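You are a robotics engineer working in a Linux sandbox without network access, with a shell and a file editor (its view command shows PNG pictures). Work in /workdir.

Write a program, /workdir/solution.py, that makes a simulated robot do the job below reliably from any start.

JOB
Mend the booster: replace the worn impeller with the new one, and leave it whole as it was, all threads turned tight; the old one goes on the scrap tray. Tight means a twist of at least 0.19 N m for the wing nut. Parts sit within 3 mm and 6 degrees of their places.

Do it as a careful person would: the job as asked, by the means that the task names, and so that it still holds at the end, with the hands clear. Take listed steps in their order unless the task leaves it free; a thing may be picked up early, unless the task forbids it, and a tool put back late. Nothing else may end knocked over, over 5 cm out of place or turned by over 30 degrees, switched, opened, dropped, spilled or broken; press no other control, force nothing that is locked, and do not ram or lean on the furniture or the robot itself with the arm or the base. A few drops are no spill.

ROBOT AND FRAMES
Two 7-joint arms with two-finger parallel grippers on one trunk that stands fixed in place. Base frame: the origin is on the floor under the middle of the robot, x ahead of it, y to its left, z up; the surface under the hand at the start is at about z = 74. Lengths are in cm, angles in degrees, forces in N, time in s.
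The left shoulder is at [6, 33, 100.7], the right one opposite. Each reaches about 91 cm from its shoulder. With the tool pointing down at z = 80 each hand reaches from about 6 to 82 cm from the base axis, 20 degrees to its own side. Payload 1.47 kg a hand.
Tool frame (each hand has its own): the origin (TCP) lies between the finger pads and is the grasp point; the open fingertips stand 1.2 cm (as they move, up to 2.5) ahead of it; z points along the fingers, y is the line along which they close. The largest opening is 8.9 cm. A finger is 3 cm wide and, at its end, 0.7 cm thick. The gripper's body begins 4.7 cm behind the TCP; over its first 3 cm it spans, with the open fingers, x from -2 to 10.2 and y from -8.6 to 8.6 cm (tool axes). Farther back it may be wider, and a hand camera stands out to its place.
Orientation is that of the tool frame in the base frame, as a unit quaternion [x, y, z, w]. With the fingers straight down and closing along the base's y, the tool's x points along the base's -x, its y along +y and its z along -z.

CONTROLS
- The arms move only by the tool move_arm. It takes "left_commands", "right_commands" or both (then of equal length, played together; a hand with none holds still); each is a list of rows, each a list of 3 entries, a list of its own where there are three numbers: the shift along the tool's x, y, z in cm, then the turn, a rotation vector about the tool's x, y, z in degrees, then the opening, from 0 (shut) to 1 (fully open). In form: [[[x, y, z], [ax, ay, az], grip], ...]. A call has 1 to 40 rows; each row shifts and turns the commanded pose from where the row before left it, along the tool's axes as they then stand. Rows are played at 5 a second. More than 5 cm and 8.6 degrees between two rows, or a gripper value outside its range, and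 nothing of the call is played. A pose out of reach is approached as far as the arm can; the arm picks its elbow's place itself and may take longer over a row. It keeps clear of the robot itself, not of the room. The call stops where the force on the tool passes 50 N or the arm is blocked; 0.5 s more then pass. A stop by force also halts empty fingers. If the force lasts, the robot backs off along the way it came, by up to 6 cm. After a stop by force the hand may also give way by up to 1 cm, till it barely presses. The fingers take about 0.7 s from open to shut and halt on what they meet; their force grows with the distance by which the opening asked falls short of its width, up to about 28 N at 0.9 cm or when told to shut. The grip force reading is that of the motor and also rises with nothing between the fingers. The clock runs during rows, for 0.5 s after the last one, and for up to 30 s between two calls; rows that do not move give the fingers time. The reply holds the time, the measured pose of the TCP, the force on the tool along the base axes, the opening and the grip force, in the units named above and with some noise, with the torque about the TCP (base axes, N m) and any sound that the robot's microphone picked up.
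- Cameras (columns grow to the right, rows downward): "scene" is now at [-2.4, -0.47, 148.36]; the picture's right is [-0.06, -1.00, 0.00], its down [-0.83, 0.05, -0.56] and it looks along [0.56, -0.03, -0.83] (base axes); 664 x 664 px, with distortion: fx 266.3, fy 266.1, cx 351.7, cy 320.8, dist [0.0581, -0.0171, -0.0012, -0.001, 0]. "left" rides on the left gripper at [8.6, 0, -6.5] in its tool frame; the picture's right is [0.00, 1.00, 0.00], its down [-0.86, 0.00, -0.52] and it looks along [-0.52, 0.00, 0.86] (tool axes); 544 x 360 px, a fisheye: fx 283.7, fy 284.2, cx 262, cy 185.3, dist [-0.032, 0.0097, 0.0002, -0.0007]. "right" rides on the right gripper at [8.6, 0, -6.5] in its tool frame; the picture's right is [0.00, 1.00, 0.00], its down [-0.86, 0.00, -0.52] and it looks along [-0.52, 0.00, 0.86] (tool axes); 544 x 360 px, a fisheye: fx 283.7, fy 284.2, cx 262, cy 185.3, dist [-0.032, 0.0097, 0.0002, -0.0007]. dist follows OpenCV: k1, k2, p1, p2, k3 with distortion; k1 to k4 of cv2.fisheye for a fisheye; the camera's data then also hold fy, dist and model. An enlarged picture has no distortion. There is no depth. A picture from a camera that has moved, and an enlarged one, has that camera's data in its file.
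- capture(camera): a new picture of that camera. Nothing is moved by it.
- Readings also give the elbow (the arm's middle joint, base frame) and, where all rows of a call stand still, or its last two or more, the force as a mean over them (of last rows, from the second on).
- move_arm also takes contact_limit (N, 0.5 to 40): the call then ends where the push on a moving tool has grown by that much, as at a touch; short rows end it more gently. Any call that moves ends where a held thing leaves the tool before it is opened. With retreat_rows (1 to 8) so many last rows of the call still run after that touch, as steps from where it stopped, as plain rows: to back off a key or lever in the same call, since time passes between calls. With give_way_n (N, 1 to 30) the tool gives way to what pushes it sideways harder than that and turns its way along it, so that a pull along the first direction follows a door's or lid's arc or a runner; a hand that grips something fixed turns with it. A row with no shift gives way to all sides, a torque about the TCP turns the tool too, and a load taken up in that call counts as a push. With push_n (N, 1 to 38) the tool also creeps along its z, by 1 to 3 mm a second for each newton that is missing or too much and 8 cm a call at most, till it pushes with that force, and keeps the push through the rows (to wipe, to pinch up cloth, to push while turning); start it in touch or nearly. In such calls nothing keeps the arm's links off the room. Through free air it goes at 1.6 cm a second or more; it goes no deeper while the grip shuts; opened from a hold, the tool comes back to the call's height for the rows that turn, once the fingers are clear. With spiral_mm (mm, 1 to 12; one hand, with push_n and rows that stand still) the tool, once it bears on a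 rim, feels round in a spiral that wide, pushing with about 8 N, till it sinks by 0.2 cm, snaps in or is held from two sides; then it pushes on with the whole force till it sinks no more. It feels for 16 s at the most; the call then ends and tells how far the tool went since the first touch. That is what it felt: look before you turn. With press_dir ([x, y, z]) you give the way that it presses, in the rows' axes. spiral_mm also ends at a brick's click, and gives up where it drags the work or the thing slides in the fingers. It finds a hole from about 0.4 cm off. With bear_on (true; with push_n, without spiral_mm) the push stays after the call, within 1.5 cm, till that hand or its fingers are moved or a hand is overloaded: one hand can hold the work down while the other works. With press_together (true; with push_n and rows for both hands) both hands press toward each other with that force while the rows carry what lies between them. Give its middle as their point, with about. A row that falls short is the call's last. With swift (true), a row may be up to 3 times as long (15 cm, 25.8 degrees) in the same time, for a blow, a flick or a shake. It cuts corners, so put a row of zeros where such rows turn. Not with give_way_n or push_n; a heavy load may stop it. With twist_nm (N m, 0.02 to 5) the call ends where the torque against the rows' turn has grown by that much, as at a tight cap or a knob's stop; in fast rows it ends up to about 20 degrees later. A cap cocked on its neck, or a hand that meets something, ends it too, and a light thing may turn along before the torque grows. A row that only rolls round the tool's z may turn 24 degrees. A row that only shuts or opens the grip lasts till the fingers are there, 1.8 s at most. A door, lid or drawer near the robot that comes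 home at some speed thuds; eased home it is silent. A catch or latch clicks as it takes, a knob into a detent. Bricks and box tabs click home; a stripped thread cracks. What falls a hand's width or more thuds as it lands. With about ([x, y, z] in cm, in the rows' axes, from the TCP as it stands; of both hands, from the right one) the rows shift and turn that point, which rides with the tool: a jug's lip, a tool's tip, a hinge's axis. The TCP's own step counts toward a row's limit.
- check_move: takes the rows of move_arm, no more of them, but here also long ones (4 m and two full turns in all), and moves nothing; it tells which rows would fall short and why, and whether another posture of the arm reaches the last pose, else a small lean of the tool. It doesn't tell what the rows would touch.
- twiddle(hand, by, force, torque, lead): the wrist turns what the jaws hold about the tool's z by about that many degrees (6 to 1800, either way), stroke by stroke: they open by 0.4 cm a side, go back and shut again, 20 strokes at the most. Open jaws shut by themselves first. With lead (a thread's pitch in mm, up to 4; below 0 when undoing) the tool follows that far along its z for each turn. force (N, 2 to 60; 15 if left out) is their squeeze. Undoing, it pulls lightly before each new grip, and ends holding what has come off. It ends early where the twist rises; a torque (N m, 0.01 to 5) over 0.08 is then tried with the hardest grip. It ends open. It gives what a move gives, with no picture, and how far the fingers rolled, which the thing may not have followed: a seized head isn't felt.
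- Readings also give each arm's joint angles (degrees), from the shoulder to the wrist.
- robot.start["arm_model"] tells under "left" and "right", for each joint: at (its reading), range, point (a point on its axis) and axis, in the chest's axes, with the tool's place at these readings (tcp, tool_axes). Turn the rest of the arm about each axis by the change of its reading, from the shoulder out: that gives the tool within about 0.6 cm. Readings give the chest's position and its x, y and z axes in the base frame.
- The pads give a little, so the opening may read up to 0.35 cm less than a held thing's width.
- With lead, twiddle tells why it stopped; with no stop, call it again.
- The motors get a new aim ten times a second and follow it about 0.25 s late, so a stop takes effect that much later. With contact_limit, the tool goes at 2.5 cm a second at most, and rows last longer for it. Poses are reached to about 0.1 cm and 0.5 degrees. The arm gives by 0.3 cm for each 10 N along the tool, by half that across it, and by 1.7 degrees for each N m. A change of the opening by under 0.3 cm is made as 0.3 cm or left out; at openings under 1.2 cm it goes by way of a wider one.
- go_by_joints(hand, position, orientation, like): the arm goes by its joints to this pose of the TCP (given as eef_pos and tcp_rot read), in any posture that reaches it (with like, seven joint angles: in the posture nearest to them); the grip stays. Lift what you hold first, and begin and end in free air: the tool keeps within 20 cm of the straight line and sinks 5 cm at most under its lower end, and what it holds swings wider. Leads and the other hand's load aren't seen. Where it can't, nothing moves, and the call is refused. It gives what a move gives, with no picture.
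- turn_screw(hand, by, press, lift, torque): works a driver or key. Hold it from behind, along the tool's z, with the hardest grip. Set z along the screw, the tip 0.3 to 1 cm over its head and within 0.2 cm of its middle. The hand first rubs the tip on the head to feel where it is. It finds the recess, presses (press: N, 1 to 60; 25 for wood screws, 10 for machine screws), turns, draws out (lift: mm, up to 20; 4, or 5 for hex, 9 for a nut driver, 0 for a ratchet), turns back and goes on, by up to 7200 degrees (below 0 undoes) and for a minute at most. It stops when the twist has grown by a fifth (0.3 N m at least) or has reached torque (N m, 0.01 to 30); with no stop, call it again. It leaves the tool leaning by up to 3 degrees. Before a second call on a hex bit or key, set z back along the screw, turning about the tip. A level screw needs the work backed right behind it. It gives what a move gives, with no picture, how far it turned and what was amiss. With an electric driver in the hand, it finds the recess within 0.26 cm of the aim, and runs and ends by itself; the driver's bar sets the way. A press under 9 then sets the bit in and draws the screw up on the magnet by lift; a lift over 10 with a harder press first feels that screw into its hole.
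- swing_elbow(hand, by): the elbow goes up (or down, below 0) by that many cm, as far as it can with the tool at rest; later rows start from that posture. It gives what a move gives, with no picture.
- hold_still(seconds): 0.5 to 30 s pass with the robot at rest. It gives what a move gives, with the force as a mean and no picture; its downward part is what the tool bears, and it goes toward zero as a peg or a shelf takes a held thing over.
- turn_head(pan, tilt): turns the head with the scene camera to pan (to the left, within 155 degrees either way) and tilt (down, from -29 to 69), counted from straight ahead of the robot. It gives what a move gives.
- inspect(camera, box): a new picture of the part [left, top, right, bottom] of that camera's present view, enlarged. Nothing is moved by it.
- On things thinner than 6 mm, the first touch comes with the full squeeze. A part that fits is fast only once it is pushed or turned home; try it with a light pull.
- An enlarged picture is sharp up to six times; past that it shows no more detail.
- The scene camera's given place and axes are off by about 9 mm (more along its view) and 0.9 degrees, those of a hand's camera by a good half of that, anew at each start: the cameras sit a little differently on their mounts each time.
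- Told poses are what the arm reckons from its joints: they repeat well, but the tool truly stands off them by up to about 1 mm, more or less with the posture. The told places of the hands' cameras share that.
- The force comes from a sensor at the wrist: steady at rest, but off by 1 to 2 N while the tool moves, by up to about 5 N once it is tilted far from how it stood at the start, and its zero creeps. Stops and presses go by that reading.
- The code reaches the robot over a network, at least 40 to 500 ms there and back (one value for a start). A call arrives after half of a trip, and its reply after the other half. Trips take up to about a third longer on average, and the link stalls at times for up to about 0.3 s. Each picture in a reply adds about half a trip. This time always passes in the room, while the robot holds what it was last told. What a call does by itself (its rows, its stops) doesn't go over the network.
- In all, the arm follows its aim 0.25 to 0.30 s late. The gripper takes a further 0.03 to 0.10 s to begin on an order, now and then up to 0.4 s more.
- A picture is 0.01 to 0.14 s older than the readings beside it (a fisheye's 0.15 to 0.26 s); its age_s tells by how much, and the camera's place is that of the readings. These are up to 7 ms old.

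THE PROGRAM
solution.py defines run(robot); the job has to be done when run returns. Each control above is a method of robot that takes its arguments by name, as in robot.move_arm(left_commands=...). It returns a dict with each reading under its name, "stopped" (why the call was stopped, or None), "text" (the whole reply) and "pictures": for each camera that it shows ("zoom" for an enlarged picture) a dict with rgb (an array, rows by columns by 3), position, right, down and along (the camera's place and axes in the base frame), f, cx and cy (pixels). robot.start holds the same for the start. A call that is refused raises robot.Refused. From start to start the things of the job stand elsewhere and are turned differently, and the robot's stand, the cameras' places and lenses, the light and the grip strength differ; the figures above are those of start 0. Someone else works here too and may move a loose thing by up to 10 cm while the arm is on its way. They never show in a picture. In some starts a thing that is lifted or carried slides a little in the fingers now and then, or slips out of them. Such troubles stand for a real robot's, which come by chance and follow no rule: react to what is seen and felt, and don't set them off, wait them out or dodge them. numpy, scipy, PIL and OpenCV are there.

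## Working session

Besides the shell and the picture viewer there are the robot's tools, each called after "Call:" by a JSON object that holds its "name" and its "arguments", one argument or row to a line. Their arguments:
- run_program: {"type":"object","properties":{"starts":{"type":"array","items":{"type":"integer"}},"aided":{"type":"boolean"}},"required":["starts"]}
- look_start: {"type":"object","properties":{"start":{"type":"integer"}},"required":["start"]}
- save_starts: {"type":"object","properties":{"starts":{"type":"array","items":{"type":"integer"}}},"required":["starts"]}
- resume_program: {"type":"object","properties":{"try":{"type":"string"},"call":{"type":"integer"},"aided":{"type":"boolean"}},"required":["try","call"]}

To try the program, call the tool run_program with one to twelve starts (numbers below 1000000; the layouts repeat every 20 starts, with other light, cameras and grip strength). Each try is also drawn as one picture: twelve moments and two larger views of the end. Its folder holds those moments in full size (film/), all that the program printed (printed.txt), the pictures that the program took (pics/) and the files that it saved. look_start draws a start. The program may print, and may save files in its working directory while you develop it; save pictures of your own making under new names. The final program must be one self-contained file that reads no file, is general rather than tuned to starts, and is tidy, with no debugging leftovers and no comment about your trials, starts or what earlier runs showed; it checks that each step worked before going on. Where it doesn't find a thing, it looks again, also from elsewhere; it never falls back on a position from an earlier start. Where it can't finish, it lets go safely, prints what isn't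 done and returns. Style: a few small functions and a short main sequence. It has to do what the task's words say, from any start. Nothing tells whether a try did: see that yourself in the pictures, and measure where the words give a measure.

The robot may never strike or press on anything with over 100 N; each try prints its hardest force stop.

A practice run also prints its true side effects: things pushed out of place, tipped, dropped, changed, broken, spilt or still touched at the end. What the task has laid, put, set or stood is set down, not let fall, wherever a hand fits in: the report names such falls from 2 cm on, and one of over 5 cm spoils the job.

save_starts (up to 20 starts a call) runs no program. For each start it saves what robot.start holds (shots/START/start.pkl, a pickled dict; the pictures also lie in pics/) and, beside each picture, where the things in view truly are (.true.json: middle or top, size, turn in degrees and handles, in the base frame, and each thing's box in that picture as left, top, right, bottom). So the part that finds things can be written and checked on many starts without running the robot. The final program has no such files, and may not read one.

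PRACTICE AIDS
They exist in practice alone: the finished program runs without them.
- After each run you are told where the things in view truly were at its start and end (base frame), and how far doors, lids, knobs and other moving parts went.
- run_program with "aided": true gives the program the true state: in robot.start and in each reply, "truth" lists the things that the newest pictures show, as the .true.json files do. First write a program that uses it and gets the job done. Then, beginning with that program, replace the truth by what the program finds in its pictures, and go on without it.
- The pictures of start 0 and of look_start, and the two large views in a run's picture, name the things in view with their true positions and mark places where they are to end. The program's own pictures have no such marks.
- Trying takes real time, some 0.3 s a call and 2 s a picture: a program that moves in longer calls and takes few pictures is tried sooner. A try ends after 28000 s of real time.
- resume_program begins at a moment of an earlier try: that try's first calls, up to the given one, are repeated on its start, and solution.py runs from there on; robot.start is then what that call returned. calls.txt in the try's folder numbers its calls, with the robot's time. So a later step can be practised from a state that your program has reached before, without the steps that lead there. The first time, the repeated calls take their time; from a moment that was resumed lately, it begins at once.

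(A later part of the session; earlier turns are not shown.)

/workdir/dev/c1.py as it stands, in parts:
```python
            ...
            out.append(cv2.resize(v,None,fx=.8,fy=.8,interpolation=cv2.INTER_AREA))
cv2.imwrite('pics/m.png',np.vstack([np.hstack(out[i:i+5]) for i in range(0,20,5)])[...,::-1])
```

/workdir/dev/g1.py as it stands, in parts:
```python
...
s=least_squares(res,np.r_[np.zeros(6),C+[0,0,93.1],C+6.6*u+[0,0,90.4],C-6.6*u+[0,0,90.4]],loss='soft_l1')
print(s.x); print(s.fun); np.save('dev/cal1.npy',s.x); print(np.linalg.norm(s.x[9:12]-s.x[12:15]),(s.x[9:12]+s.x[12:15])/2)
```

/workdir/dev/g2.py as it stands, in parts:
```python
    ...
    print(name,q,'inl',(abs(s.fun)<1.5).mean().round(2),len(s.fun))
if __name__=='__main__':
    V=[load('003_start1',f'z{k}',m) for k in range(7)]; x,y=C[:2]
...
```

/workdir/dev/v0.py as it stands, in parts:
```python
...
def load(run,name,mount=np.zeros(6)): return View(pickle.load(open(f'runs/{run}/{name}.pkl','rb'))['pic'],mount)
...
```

```bash
cd /workdir
ls runs/008_start1/pics | head; cat runs/008_start1/pics/$(ls runs/008_start1/pics | grep zoom | grep json | head -1); echo; head -5 runs/008_start1/calls.txt | cut -c1-200; grep -n inspect runs/008_start1/calls.txt | head -3; df -h /workdir | tail -1; python3 -c "
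import pickle
d=pickle.load(open('runs/008_start1/imp1.pkl','rb')); print({k:(v if k!='rgb' else v.shape) for k,v in d['pic'].items()}); print(d['truth'])
d=pickle.load(open('shots/1/start.pkl','rb')); print(d.keys()); print({k:(v if k!='rgb' else v.shape) for k,v in d['pictures']['right'].items()})
"
```

```text
159_right.json
159_right.png
161_right.json
161_right.png
162_scene.json
162_scene.png
167_right.json
167_right.png
169_right.json
169_right.png
{"position": [-2.49, -1.39, 148.4], "right": [-0.177, -0.9842, 0.0], "down": [-0.8144, 0.1464, -0.5615], "along": [0.5527, -0.0994, -0.8274], "f": 2821.4, "cx": 138.8, "cy": 719.1, "age_s": 0.034}
1 5.0 s move_arm
2 7.5 s move_arm
3 9.1 s move_arm
4 13.8 s move_arm
5 17.6 s move_arm
41:41 121.9 s inspect
43:43 124.7 s inspect
44:44 125.5 s inspect
/dev/vda        252G  1.6G   80G   2% /
{'position': array([ 48.71, -15.18, 103.48]), 'right': array([ 0.3437, -0.9391, -0.0016]), 'down': array([-0.8033, -0.2949,  0.5174]), 'along': array([-0.4864, -0.1765, -0.8558]), 'f': 686.9, 'cx': 271.8, 'cy': 593.1, 'age_s': 0.201, 'rgb': (544, 544, 3)}
[{'name': 'booster pump', 'centre': [47.3, -15.7, 82.2], 'size': [15.6, 13.6, 16.4], 'yaw': -70.0, 'tilt': 0, 'foot_top_z': [74.0, 90.4]}, {'name': 'new impeller', 'centre': [44.7, -46.0, 75.6], 'size': [5.5, 5.5, 2.4], 'yaw': -66.0, 'tilt': 0, 'foot_top_z': [74.4, 76.8]}, {'name': 'diffuser', 'centre': [50.0, 5.0, 75.1], 'size': [7.2, 7.2, 2.2], 'yaw': -70.0, 'tilt': 0, 'foot_top_z': [74.0, 76.2]}, {'name': 'casing cover', 'centre': [36.0, 3.1, 76.3], 'size': [15.6, 9.4, 4.6], 'yaw': -70.0, 'tilt': 0, 'foot_top_z': [74.0, 78.6]}, {'name': 'wing nut', 'centre': [33.0, -28.0, 75.0], 'size': [1.6, 3.6, 2.1], 'yaw': 30.0, 'tilt': 0, 'foot_top_z': [74.0, 76.1]}, {'name': 'wing nut', 'centre':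 [33.0, -35.0, 75.0], 'size': [1.6, 3.6, 2.1], 'yaw': 30.0, 'tilt': 0, 'foot_top_z': [74.0, 76.1]}, {'name': 'worn impeller', 'centre': [47.2, -15.8, 88.0], 'size': [5.5, 5.5, 2.4], 'yaw': -70.0, 'tilt': 0, 'foot_top_z': [86.8, 89.2]}, {'name': 'scrap tray', 'centre': [41.5, 19.4, 75.1], 'size': [15.0, 13.0, 2.2], 'yaw': 126.0, 'tilt': 0, 'foot_top_z': [74.0, 76.2]}, {'name': 'spares tray', 'centre': [44.7, -46.0, 74.7], 'size': [13.0, 11.0, 1.4], 'yaw': -66.0, 'tilt': 0, 'foot_top_z': [74.0, 75.4]}, {'name': 'pump leaflet', 'centre': [78.9, -20.3, 87.3], 'size': [42.0, 19.3, 26.5], 'yaw': -90.0, 'tilt': 0, 'foot_top_z': [74.0, 100.5]}]
dict_keys(['stopped', 'text', 'clock', 'left_eef_pos', 'left_tcp_rot', 'left_force', 'left_ft_torque', 'left_gripper_width', 'left_grasp_force', 'left_joint angles', 'left_elbow', 'right_eef_pos', 'right_tcp_rot', 'right_force', 'right_ft_torque', 'right_gripper_width', 'right_grasp_force', 'right_joint angles', 'right_elbow', 'chest position', 'chest axes', 'head pan, tilt', 'pictures', 'arm_model'])
{'position': array([ 22.96, -23.21, 123.78]), 'right': array([ 1.3e-03,  1.0e+00, -6.0e-04]), 'down': array([ 8.570e-01, -8.000e-04,  5.153e-01]), 'along': array([ 0.5153, -0.0011, -0.857 ]), 'f': 283.7, 'cx': 262.0, 'cy': 185.3, 'fy': 284.2, 'dist': array([-0.032 ,  0.0097,  0.0002, -0.0007]), 'model': 'fisheye', 'age_s': 0.181, 'rgb': (360, 544, 3)}
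```

```bash
cd /workdir && mkdir -p src && cat > src/a_shapes.py <<'E'
"""Mend the booster pump: take it apart, swap the worn impeller for the new one, rebuild it.

Lengths are in cm and angles in degrees. A pose is a 4 x 4 matrix in the base frame. A part's own
frame lies in the middle of its underside, with z up its axis. Pixels are complex numbers.
"""
from dataclasses import dataclass
from functools import cached_property
from itertools import product

import cv2
import numpy as np
from numpy.linalg import inv, norm
from scipy import ndimage
from scipy.optimize import least_squares
from scipy.spatial import Delaunay, cKDTree
from scipy.spatial.transform import Rotation

TABLE = 74.0
TRAY_FLOOR = TABLE + 0.4
CARRY = TABLE + 26.0  # TCP height at which a held part clears the pump
ROAM = TABLE + 32.0  # TCP height at which the hand clears everything on the table
STUD_SPACING = 6.6  # from the pump's axis
PITCH = 0.125
TIGHT = 0.38  # N m: twice what is asked, and well short of harming the thread
WIDEST = 8.87


class Trouble(Exception):
    """A step did not work and cannot be put right."""


# ---------------------------------------------------------------------------------------- poses

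def frame(shift=(0, 0, 0), turn=(0, 0, 0)):
    pose = np.eye(4)
    pose[:3, :3] = Rotation.from_rotvec(turn, degrees=True).as_matrix()
    pose[:3, 3] = shift
    return pose


def upright(x=0, y=0, z=0, turn=0):
    return frame((x, y, z), (0, 0, turn))


def apply(pose, points):
    return np.asarray(points) @ pose[:3, :3].T + pose[:3, 3]


def bearing(vector):
    return np.degrees(np.arctan2(vector[1], vector[0]))


def heading(pose):
    return bearing(pose[:, 0])


def turn_of(pose):
    return Rotation.from_matrix(pose[:3, :3]).as_rotvec(degrees=True)


def wrap(angle, period=360):
    return (angle + period / 2) % period - period / 2


DOWN = frame(turn=(180, 0, 0))


# --------------------------------------------------------------------------------------- shapes
# An outline is an array of tiny strokes, each two points, that lie along a part's upper edges.

def circle(radius, z, y=0.0):
    count = int(20 + 8 * radius)
    angle = 2 * np.pi * np.arange(count)[:, None] / count + [0, 0.001]
    return np.dstack([radius * np.cos(angle), y + radius * np.sin(angle), 0 * angle + z])


def line(start, end, z, count=5):
    share = (np.arange(count)[:, None, None] + [[0.5], [0.501]]) / count
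    return (1 - share) * [*start, z] + share * [*end, z]


def around(times, points):
    return [apply(upright(turn=360 * k / times), points) for k in range(times)]


def hexagon(flats, z, count):
    return np.concatenate(around(6, line((-flats / 4, flats / 2), (flats / 4, flats / 2), z, count)))


def cylinder(radius, low, high):
    return np.concatenate([circle(radius, low)[:, 0], circle(radius, high)[:, 0]])


def box(xs, ys, zs):
    return np.array(list(product(xs, ys, zs)), float)


def lugs(z):
    sides = [line((x, 5.0), (x, 7.5), z) for x in (-1.15, 1.15)]
    return np.concatenate(around(2, np.concatenate([*sides, line((-0.9, 7.8), (0.9, 7.8), z)])))


def flange(z):
    rim = circle(4.7, z)
    return np.concatenate([rim[abs(rim[:, 0, 0]) > 1.4], lugs(z)])


@dataclass
class Shape:
    edges: list  # outlines
    bodies: list  # convex solids, which hide the edges behind them
    symmetry: int  # it looks the same after this turn; 0 if it is round
    grip: float = 0.0  # height of the TCP over its underside when it is held
    width: float = 0.0  # what the jaws read then

    @cached_property
    def outline(self):
        return np.concatenate(self.edges)

    @cached_property
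    def radius(self):
        return norm(self.outline[..., :2], axis=-1).max()


PUMP = Shape([flange(14.45), circle(3.775, 14.5), *around(2, circle(0.305, 16.4, STUD_SPACING))],
             [], 180)
STUD = Shape([circle(0.305, 0.0)], [], 0)
COVER = Shape([flange(0.76), circle(2.57, 2.38), circle(1.55, 4.6), circle(0.89, 4.6)],
              [cylinder(4.7, 0, 0.76), box((-1.15, 1.15), (-7.8, 7.8), (0, 0.76)),
               cylinder(2.6, 0.8, 2.38), cylinder(1.6, 2.4, 4.6)], 180, 5.25, 3.18)
DIFFUSER = Shape([circle(3.6, 0.5), circle(1.8, 2.16), circle(1.27, 2.16)],
                 [cylinder(3.6, 0, 0.5), cylinder(1.8, 0.5, 2.16)], 0, 3.35, 3.6)
IMPELLER = Shape([circle(2.75, 0.3), hexagon(2.0, 2.4, 5), hexagon(0.87, 2.4, 5)],
                 [cylinder(2.75, 0, 0.3), cylinder(1.1, 0.3, 2.4)], 60, 3.5, 1.99)
NUT = Shape([circle(0.755, 1.2), circle(0.43, 1.2),
             *around(2, np.concatenate([line((1.25, y), (1.65, y), 2.1, 3) for y in (-0.2, 0.2)]))],
            [cylinder(0.8, 0, 1.2), *around(2, box((0.6, 1.8), (-0.22, 0.22), (0.8, 2.1)))],
            180, 3.9, 0.38)


@dataclass(eq=False)
class Part:
    name: str
    shape: Shape
    colour: str
    pose: np.ndarray = None  # where it was last seen or left
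E
cat > src/b_view.py <<'E'


# --------------------------------------------------------------------------------------- seeing

def pairs(pixels):
    return np.stack([pixels.real, pixels.imag], -1)


class View:
    """An undistorted picture, and the camera that took it."""

    def __init__(self, picture, mount=np.eye(4), screens=()):
        self.rgb, self.focus = picture["rgb"], picture["f"]
        self.centre = complex(picture["cx"], picture["cy"])
        self.told = np.eye(4)
        self.told[:3] = np.transpose([picture[key] for key in ("right", "down", "along", "position")])
        self.camera = self.told @ mount
        self.screens = list(screens)  # solids that stand in the way

    def project(self, points, camera=None):
        local = apply(inv(self.camera if camera is None else camera), points)
        return self.centre + self.focus * (local[..., 0] + 1j * local[..., 1]) / local[..., 2]

    def scale(self, pose):
        """Pixels to the cm at that place."""
        return self.focus / apply(inv(self.camera), pose[:3, 3])[2]

    def strokes(self, outline):
        """Where the strokes appear, and their directions, doubled so that the sense is lost."""
        start, end = self.project(outline).T
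        return start, np.exp(2j * np.angle(end - start))

    def in_sight(self, shape, pose):
        """The share of the shape's outline that nothing hides."""
        points = apply(pose, shape.outline[:, 0])
        pixels = pairs(self.project(points))
        seen = ((pixels > 3) & (pixels < np.subtract(self.rgb.shape[1::-1], 4))).all(1)
        for body in [apply(inv(pose), screen) for screen in self.screens] + shape.bodies:
            behind = Delaunay(pairs(self.project(apply(pose, body)))).find_simplex(pixels) >= 0
            seen &= ~(behind & (shape.outline[:, 0, 2] < body[:, 2].max() - 0.1))
        return shape.outline[seen]

    @cached_property
    def edges(self):
        """The doubled direction of the edge at each pixel that lies on one, else zero."""
        soft = cv2.GaussianBlur(np.sqrt(self.rgb.astype(np.float32) + 4), (0, 0), 1.3)
        down, right = np.gradient(soft, axis=(0, 1))
        slope = np.sqrt(((right + 1j * down) ** 2).sum(2))
        slope *= 10 / np.median(abs(slope[slope != 0]))
        thin = cv2.Canny(slope.real.astype(np.int16), slope.imag.astype(np.int16), 25, 50, None, True)
        return (thin > 0) * -np.exp(2j * np.angle(slope))

    @cached_property
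    def edge_tree(self):
        rows, columns = np.nonzero(self.edges)
        return cKDTree(np.c_[columns, rows, 5 * pairs(self.edges[rows, columns])])

    def match(self, outline, reach):
        """For each stroke the nearest edge pixel, and whether it is within reach and in line."""
        pixels, ways = self.strokes(outline)
        tree = self.edge_tree
        found = tree.data[tree.query(np.c_[pairs(pixels), 5 * pairs(ways)])[1]]
        edge, way = found[:, :2] @ [1, 1j], found[:, 2:] @ [0.2, 0.2j]
        return edge, (abs(edge - pixels) < max(reach, 2.0)) & (abs(way - ways) < 0.7)

    def search(self, shape, guess, spread):
        """The likeliest few poses of the shape at the guess's height, within spread of it."""
        step, scale = 0.08, self.scale(guess)
        field = np.pad(ndimage.gaussian_filter(self.edges, max(1.5, step * scale))[1:-1, 1:-1], 1)

        def fit(pose, shifts):
            total = np.zeros(len(shifts))
            outline = apply(pose, shape.outline)
            for point, way in zip(outline[:, 0], self.strokes(outline)[1]):
                pixels = np.rint(pairs(self.project(point + shifts))).astype(int)
                columns, rows = pixels.clip(0, np.subtract(field.shape[::-1], 1)).T
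                total += (field[rows, columns] / way).real
            return total

        grid = np.arange(-spread, spread + step / 2, step)
        shifts = box(grid, grid, [0])
        shifts = shifts[np.argsort(-fit(guess, shifts))[:400]]
        turns = np.arange(0, shape.symmetry or 1, 10 / shape.radius) - shape.symmetry / 2
        poses = [guess @ upright(turn=turn) for turn in turns]
        fits, best = np.array([fit(pose, shifts) for pose in poses]), []
        while len(best) < 4 and fits.max() > 0:
            turn, shift = np.unravel_index(fits.argmax(), fits.shape)
            best.append(frame(shifts[shift]) @ poses[turn])
            fits[:, norm(shifts - shifts[shift], axis=1) < 0.25] = 0
        return best

    def refine(self, shape, guess, slack):
        """Lay the outline on the edges. Gives the share of it that fits, and the pose."""
        scale, change = self.scale(guess), np.zeros(6)

        def moved(by):
            return guess @ frame(by[:3], by[3:])

        for reach in (0.3, 0.2, 0.12, 0.08, 0.05, 0.05):
            outline = self.in_sight(shape, moved(change))
            edge, good = self.match(apply(moved(change), outline), reach * scale)
            if good.sum() < 8:
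                return 0.0, guess

            def misses(by):
                start, end = self.project(apply(moved(by), outline[good])).T
                across = ((edge[good] - start) * np.exp(-1j * np.angle(end - start))).imag
                return np.r_[across, by / slack]

            change = least_squares(misses, change, loss="soft_l1", x_scale="jac", max_nfev=12).x
        good = self.match(apply(moved(change), outline), 0.05 * scale)[1]
        return good.sum() / max(len(good), 0.4 * len(shape.outline)), moved(change)

    def find(self, shape, guess, spread, slack):
        fits = [self.refine(shape, pose, slack) for pose in self.search(shape, guess, spread)]
        return max(fits, key=lambda fit: fit[0], default=(0.0, guess))
E
cat > dev/t1.py <<'E'
import pickle, time, sys
exec(open('src/a_shapes.py').read()+open('src/b_view.py').read())
np.set_printoptions(precision=2,suppress=True,linewidth=150)
c=np.load('dev/cal1.npy'); M=frame(c[:3],c[3:6])
def draw(v,shape,pose,label=''):
    im=v.rgb.copy(); im[v.edges!=0]=(im[v.edges!=0]*0.4+[0,150,150]).astype(np.uint8)
    o=apply(pose,v.in_sight(shape,pose)); p,_=v.strokes(o); g=v.match(o,0.05*v.scale(pose))[1]
    for q,k in zip(p,g): cv2.circle(im,(int(round(q.real)),int(round(q.imag))),2,(0,255,0) if k else (255,0,0),-1)
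    cv2.putText(im,label,(5,20),0,0.6,(255,0,255),2)
    return cv2.resize(im,(400,400),interpolation=cv2.INTER_AREA)
P=(47.15,-15.73)
tests=[('002','z1',COVER,upright(*P,88.5,20)),('002','z3',IMPELLER,upright(44.7,-46,74.4,24)),('002','z4',IMPELLER,upright(44.7,-46,74.4,24)),
('003','a0',NUT,upright(49.4,-21.93,89.3,20)),('003','a2',NUT,upright(49.4,-21.93,89.3,20)),('003','b1',NUT,upright(44.9,-9.52,89.3,20)),('003','b4',NUT,upright(44.9,-9.52,89.3,20)),
('007','nut0',NUT,upright(33,-35,74,120)),('007','nut1',NUT,upright(33,-35,74,120)),('007','dif0',DIFFUSER,upright(*P,87.9,20)),('007','dif1',DIFFUSER,upright(*P,87.9,20)),
('008','imp0',IMPELLER,upright(*P,86.8,20)),('008','imp1',IMPELLER,upright(*P,86.8,20)),('008','sh0',PUMP,upright(*P,74,20)),('008','sh1',PUMP,upright(*P,74,20)),('006','n1',STUD,upright(49.4,-21.93,90.4,20))]
if __name__=='__main__':
  out=[]
  for run,n,sh,T in tests:
    v=View(pickle.load(open(f'runs/{run}_start1/{n}.pkl','rb'))['pic'],M); t=time.time()
    s,p=v.find(sh,frame((1,-.7,0))@T@upright(turn=17),3,[1,1,.03,.1,.1,10])
    print(run,n,f'{s:.2f}',p[:3,3]-T[:3,3],turn_of(inv(T)@p),f'{time.time()-t:.1f}s')
    out.append(draw(v,sh,p,f'{n} {s:.2f}'))
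  cv2.imwrite('pics/m.png',np.vstack([np.hstack(out[i:i+4]) for i in range(0,16,4)])[...,::-1])
E
python3 dev/t1.py
```

```text
002 z1 0.90 [-0.01  0.01 -0.06] [0.04 0.12 0.17] 1.3s
002 z3 0.98 [ 0.03  0.05 -0.04] [ 0.04  0.06 -0.07] 0.3s
002 z4 0.92 [ 0.04  0.03 -0.01] [-0.01  0.1  -0.27] 0.3s
003 a0 0.92 [ 0.   -0.   -0.04] [-0.04  0.   -0.24] 0.3s
003 a2 0.86 [-0.01 -0.   -0.01] [ 0.03 -0.    0.82] 0.3s
003 b1 1.00 [-0.01 -0.01 -0.04] [0.25 0.   0.11] 0.3s
003 b4 0.98 [ 0.   -0.   -0.05] [ 0.07  0.   -0.23] 0.3s
007 nut0 0.96 [-0.01 -0.   -0.  ] [-0.01  0.    0.81] 0.3s
007 nut1 0.85 [-0.01  0.02 -0.01] [  0.     0.   -15.77] 0.3s
007 dif0 0.97 [ 0.02  0.   -0.  ] [ 0.03 -0.04 29.79] 0.3s
007 dif1 1.00 [-0.01 -0.02 -0.06] [ 0.29  0.05 17.1 ] 0.3s
008 imp0 0.94 [ 0.03 -0.02  0.02] [-0.02  0.07  0.44] 0.3s
008 imp1 1.00 [ 0.02 -0.01  0.02] [0.07 0.02 0.2 ] 0.3s
008 sh0 0.91 [-0.02  0.01 -0.03] [ 0.01  0.02 -0.67] 1.1s
008 sh1 1.00 [ 0.02 -0.02 -0.03] [0.   0.   0.14] 1.2s
006 n1 0.00 [ 1.  -0.7  0. ] [ 0.  0. 17.] 0.1s
```

View /workdir/pics/m.png

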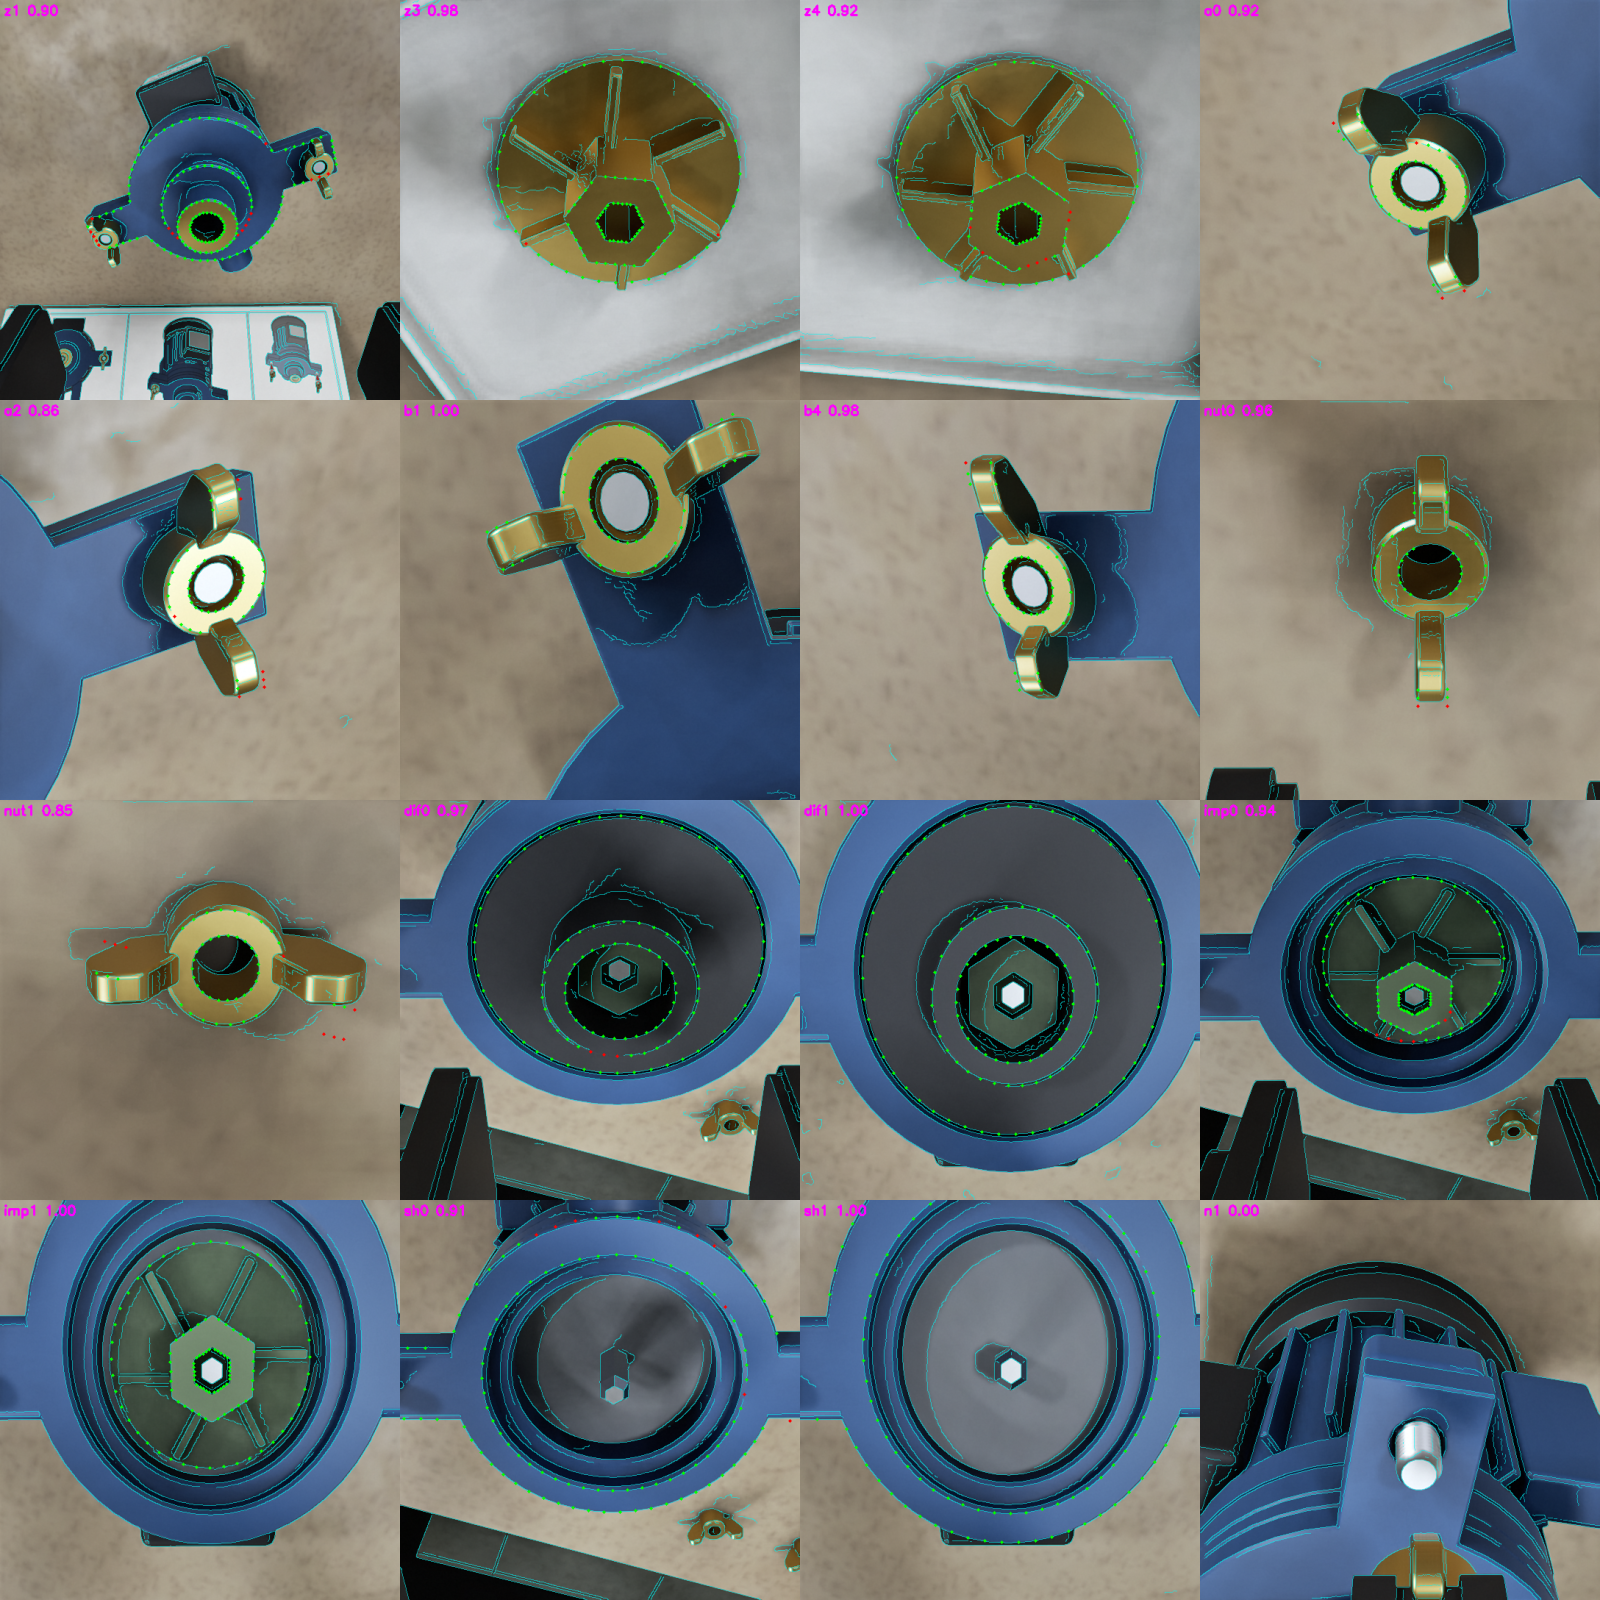

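```bash
cd /workdir && cat > dev/t2.py <<'E'
from t1 import *
out=[]
for run,n,T in [('007','nut1',upright(33,-35,74,120))]+[('003',f'a{k}',upright(49.4,-21.93,89.3,20)) for k in range(7)]+[('003',f'b{k}',upright(44.9,-9.52,89.3,20)) for k in range(7)]:
    v=View(pickle.load(open(f'runs/{run}_start1/{n}.pkl','rb'))['pic'],M)
    s,p=v.refine(NUT,T,[1,1,.01,.01,.01,.01])
    c=apply(inv(p),v.camera[:3,3]); ang=np.degrees(np.arctan2(c[1],c[2]))
    x,z=np.meshgrid(np.arange(-2.2,2.2,.008),np.arange(2.4,-.3,-.008))
    q=v.project(apply(p,np.stack([x,0*x+.22*np.sign(ang),z],-1)))
    im=cv2.remap((np.sqrt(v.rgb/255.)*255).astype(np.uint8),pairs(q).astype(np.float32),None,cv2.INTER_LINEAR)
    for g in np.arange(-2,2.1,.5): im[::3,int((g+2.2)/.008)]=(255,0,0)
    for g in np.arange(0,2.1,.5): im[int((2.4-g)/.008),::3]=(255,0,0)
    cv2.putText(im,f'{n} {ang:.0f}',(5,20),0,0.6,(255,0,255),2); out.append((abs(ang),im))
out=[o[1] for o in sorted(out,key=lambda o:-o[0])[:6]]
cv2.imwrite('pics/m.png',np.vstack([np.hstack(out[i:i+2]) for i in range(0,6,2)])[...,::-1])
E
python3 dev/t2.py
```

```text
(no output)
```

View /workdir/pics/m.png

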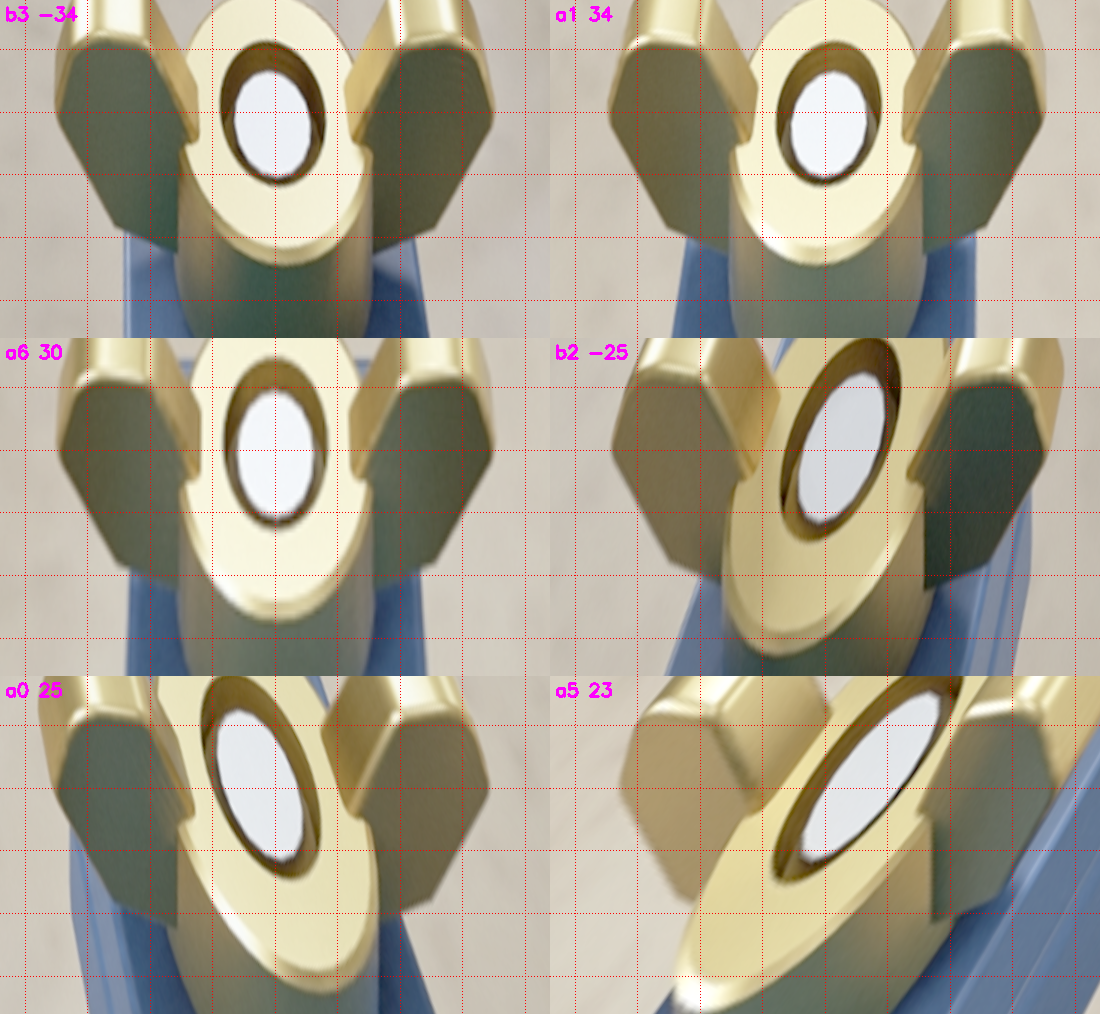

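```bash
cd /workdir && python3 - <<'E'
import re
s=open('src/a_shapes.py').read()
a=s.index('# An outline is'); b=s.index('@dataclass\nclass Shape')
s=s[:a]+'''# An outline is an array of tiny strokes, each of two points, that lie along a part's edges.
# A body is a cloud of points that stands for its convex hull.

def circle(radius, z, y=0.0):
    count = int(20 + 8 * radius)
    angle = 2 * np.pi * np.arange(count)[:, None] / count + [0, 0.001]
    return np.dstack([radius * np.cos(angle), y + radius * np.sin(angle), 0 * angle + z])


def lines(corners, count=5):
    share = (np.arange(count)[:, None, None] + [[0.5], [0.501]]) / count
    return np.concatenate([(1 - share) * a + share * b for a, b in zip(corners, corners[1:])])


def around(times, points):
    return [apply(upright(turn=360 * k / times), points) for k in range(times)]


def hexagon(flats, z):
    return np.concatenate(around(6, lines([(-flats / 4, flats / 2, z), (flats / 4, flats / 2, z)])))


def flange(z):
    rim = circle(4.7, z)
    lug = lines([(1.15, 4.8, z), (1.15, 7.8, z), (-1.15, 7.8, z), (-1.15, 4.8, z)])
    return np.concatenate([rim[abs(rim[:, 0, 0]) > 1.4], *around(2, lug)])


def wing(y):
    profile = (0.8, 0.4), (1.27, 0.58), (1.75, 1.48), (1.57, 2.07), (1.12, 2.07), (0.65, 1.3)
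    return np.array([(x, y, z) for x, z in profile])


def cylinder(radius, low, high):
    return np.concatenate([circle(radius, low)[:, 0], circle(radius, high)[:, 0]])


def box(xs, ys, zs):
    return np.stack(np.meshgrid(xs, ys, zs, indexing="ij"), -1).reshape(-1, 3)


'''+s[b:]
a=s.index('NUT = Shape'); b=s.index('@dataclass(eq')
s=s[:a]+'''NUT = Shape([circle(0.755, 1.2), circle(0.43, 1.2),
             *around(2, lines(wing(0.21), 3)), *around(2, lines(wing(-0.21), 3))],
            [cylinder(0.8, 0, 1.2), *around(2, np.r_[wing(0.22), wing(-0.22)])], 180, 3.9, 0.38)


'''+s[b:]
s=s.replace('from itertools import product\n','').replace('Delaunay, cKDTree','ConvexHull, cKDTree')
open('src/a_shapes.py','w').write(s)
s=open('src/b_view.py').read()
a=s.index('        for body in [apply(inv(pose), screen)'); b=s.index('        return shape.outline[seen]')
s=s[:a]+'''        for body in self.screens + [apply(pose, body) for body in shape.bodies]:
            seen &= ~hides(body, points, self.camera[:3, 3])
'''+s[b:]
s=s.replace('''class View:''','''def hides(body, points, eye):
    """Whether the line from each point to the eye runs through the body."""
    faces = ConvexHull(body).equations
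    outside, rate = points @ faces[:, :3].T + faces[:, 3] + 0.05, (eye - points) @ faces[:, :3].T
    crossing = -outside / np.where(rate == 0, 1e-9, rate)
    return np.where(rate < 0, crossing, 0).max(1) < np.where(rate < 0, 1, crossing).min(1)


class View:''')
s=s.replace('''            outline = apply(pose, shape.outline)
            for point''','''            outline = apply(pose, shape.outline)
            for point''')
open('src/b_view.py','w').write(s)
s=open('dev/t1.py').read().replace("STUD,upright(49.4,-21.93,90.4,20)","STUD,upright(44.9,-9.52,90.4,20)")
open('dev/t1.py','w').write(s)
E
python3 dev/t1.py
cat > dev/t3.py <<'E'
from t1 import *
out=[]
for run,n,sh in [('007','cov1',COVER),('008','i0',IMPELLER),('008','i1',IMPELLER),('009','i1',IMPELLER),('006','n1',NUT)][1:]:
    d=pickle.load(open(f'runs/{run}_start1/{n}.pkl','rb'))
    tool=frame(d['pos'],Rotation.from_quat(d['quat']).as_rotvec(degrees=True))
    w=sh.width/2
    finger=np.r_[box((-1.5,1.5),(w,w+.9),[2.55]),box((-1.5,1.5),(w,w+2.2),[-3])]
    v=View(d['pic'],M,[apply(tool,f) for f in around(2,finger)])
    T=tool@DOWN@upright(z=-sh.grip)
    s,p=v.refine(sh,T,[1,.1,1,.3,10,1])
    print(run,n,f'{s:.2f}',(inv(T)@p)[:3,3],turn_of(inv(T)@p))
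    im=v.rgb
    for f in v.screens: cv2.polylines(v.rgb,[cv2.convexHull(pairs(v.project(f)).astype(np.int32))],True,(255,255,0))
    out.append(draw(v,sh,p,f'{n} {s:.2f}'))
cv2.imwrite('pics/m.png',np.hstack(out)[...,::-1])
E
python3 dev/t3.py
```

```text
Traceback (most recent call last):
  File "/workdir/dev/t1.py", line 2, in <module>
    exec(open('src/a_shapes.py').read()+open('src/b_view.py').read())
    ~~~~^^^^^^^^^^^^^^^^^^^^^^^^^^^^^^^^^^^^^^^^^^^^^^^^^^^^^^^^^^^^^
  File "<string>", line 134, in <module>
TypeError: hexagon() takes 2 positional arguments but 3 were given
Traceback (most recent call last):
  File "/workdir/dev/t3.py", line 1, in <module>
    from t1 import *
  File "/workdir/dev/t1.py", line 2, in <module>
    exec(open('src/a_shapes.py').read()+open('src/b_view.py').read())
    ~~~~^^^^^^^^^^^^^^^^^^^^^^^^^^^^^^^^^^^^^^^^^^^^^^^^^^^^^^^^^^^^^
  File "<string>", line 134, in <module>
TypeError: hexagon() takes 2 positional arguments but 3 were given
```

View /workdir/pics/m.png

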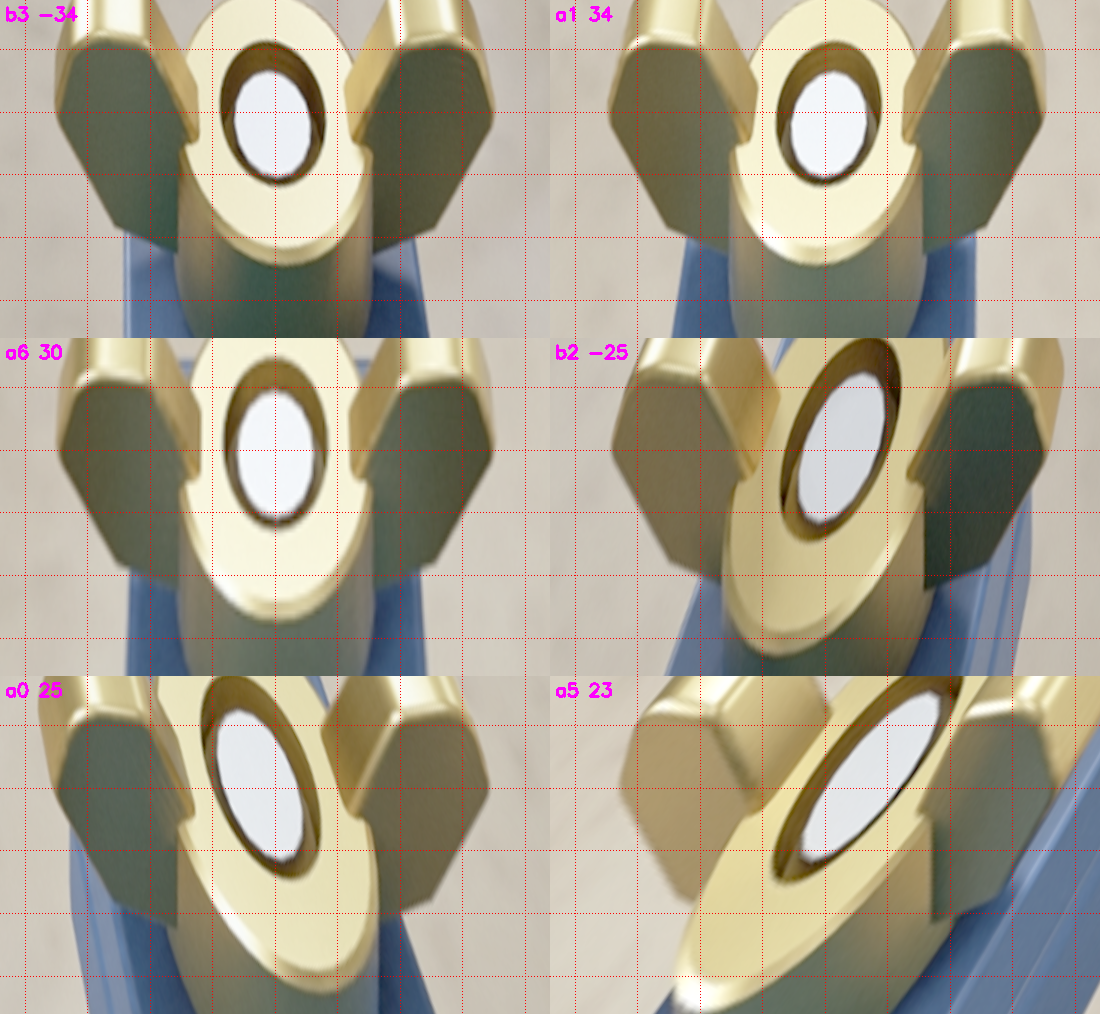

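```bash
cd /workdir && sed -i 's/hexagon(2.0, 2.4, 5), hexagon(0.87, 2.4, 5)/hexagon(2.0, 2.4), hexagon(0.87, 2.4)/' src/a_shapes.py && python3 dev/t1.py && python3 dev/t3.py
```

```text
002 z1 0.89 [-0.01  0.   -0.06] [ 0.04  0.11 -0.32] 1.3s
002 z3 0.98 [ 0.03  0.05 -0.04] [ 0.04  0.06 -0.07] 0.3s
002 z4 0.92 [ 0.04  0.03 -0.01] [-0.01  0.1  -0.27] 0.3s
003 a0 0.94 [-0.01  0.   -0.03] [ 0.05 -0.02 -0.37] 0.4s
003 a2 0.88 [-0.02 -0.   -0.02] [ 0.03 -0.   -0.31] 0.4s
003 b1 0.95 [-0.01 -0.   -0.09] [ 0.08 -0.01 -0.02] 0.4s
003 b4 0.92 [ 0.   -0.01 -0.03] [-0.02  0.01 -0.14] 0.4s
007 nut0 0.93 [ 0.    0.01 -0.01] [-0.62 -0.   -0.13] 0.4s
007 nut1 0.89 [-0.01  0.02 -0.01] [ 0.02  0.01 -0.51] 0.4s
007 dif0 0.97 [ 0.02  0.   -0.  ] [ 0.03 -0.04 29.79] 0.3s
007 dif1 1.00 [-0.01 -0.02 -0.06] [ 0.29  0.05 17.1 ] 0.3s
008 imp0 0.94 [ 0.03 -0.02  0.02] [-0.02  0.07  0.44] 0.3s
008 imp1 1.00 [ 0.02 -0.01  0.02] [0.07 0.02 0.2 ] 0.3s
008 sh0 0.92 [-0.01  0.01 -0.02] [ 0.   -0.   -0.75] 1.2s
008 sh1 0.99 [ 0.02 -0.02 -0.03] [-0.01 -0.   -0.65] 1.2s
006 n1 1.00 [ 0.02  0.04 -0.01] [ 0.01  0.   17.27] 0.2s
008 i0 0.74 [-0.   -0.01 -0.02] [-0.08 -0.01  0.25]
008 i1 0.89 [ 0.04  0.02 -0.02] [-0.2  -0.18  0.14]
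009 i1 0.99 [ 0.13 -0.    0.02] [ 0.24 -0.08  0.02]
006 n1 0.28 [-0.17 -0.02  0.19] [-0.08 -2.59  0.2 ]
```

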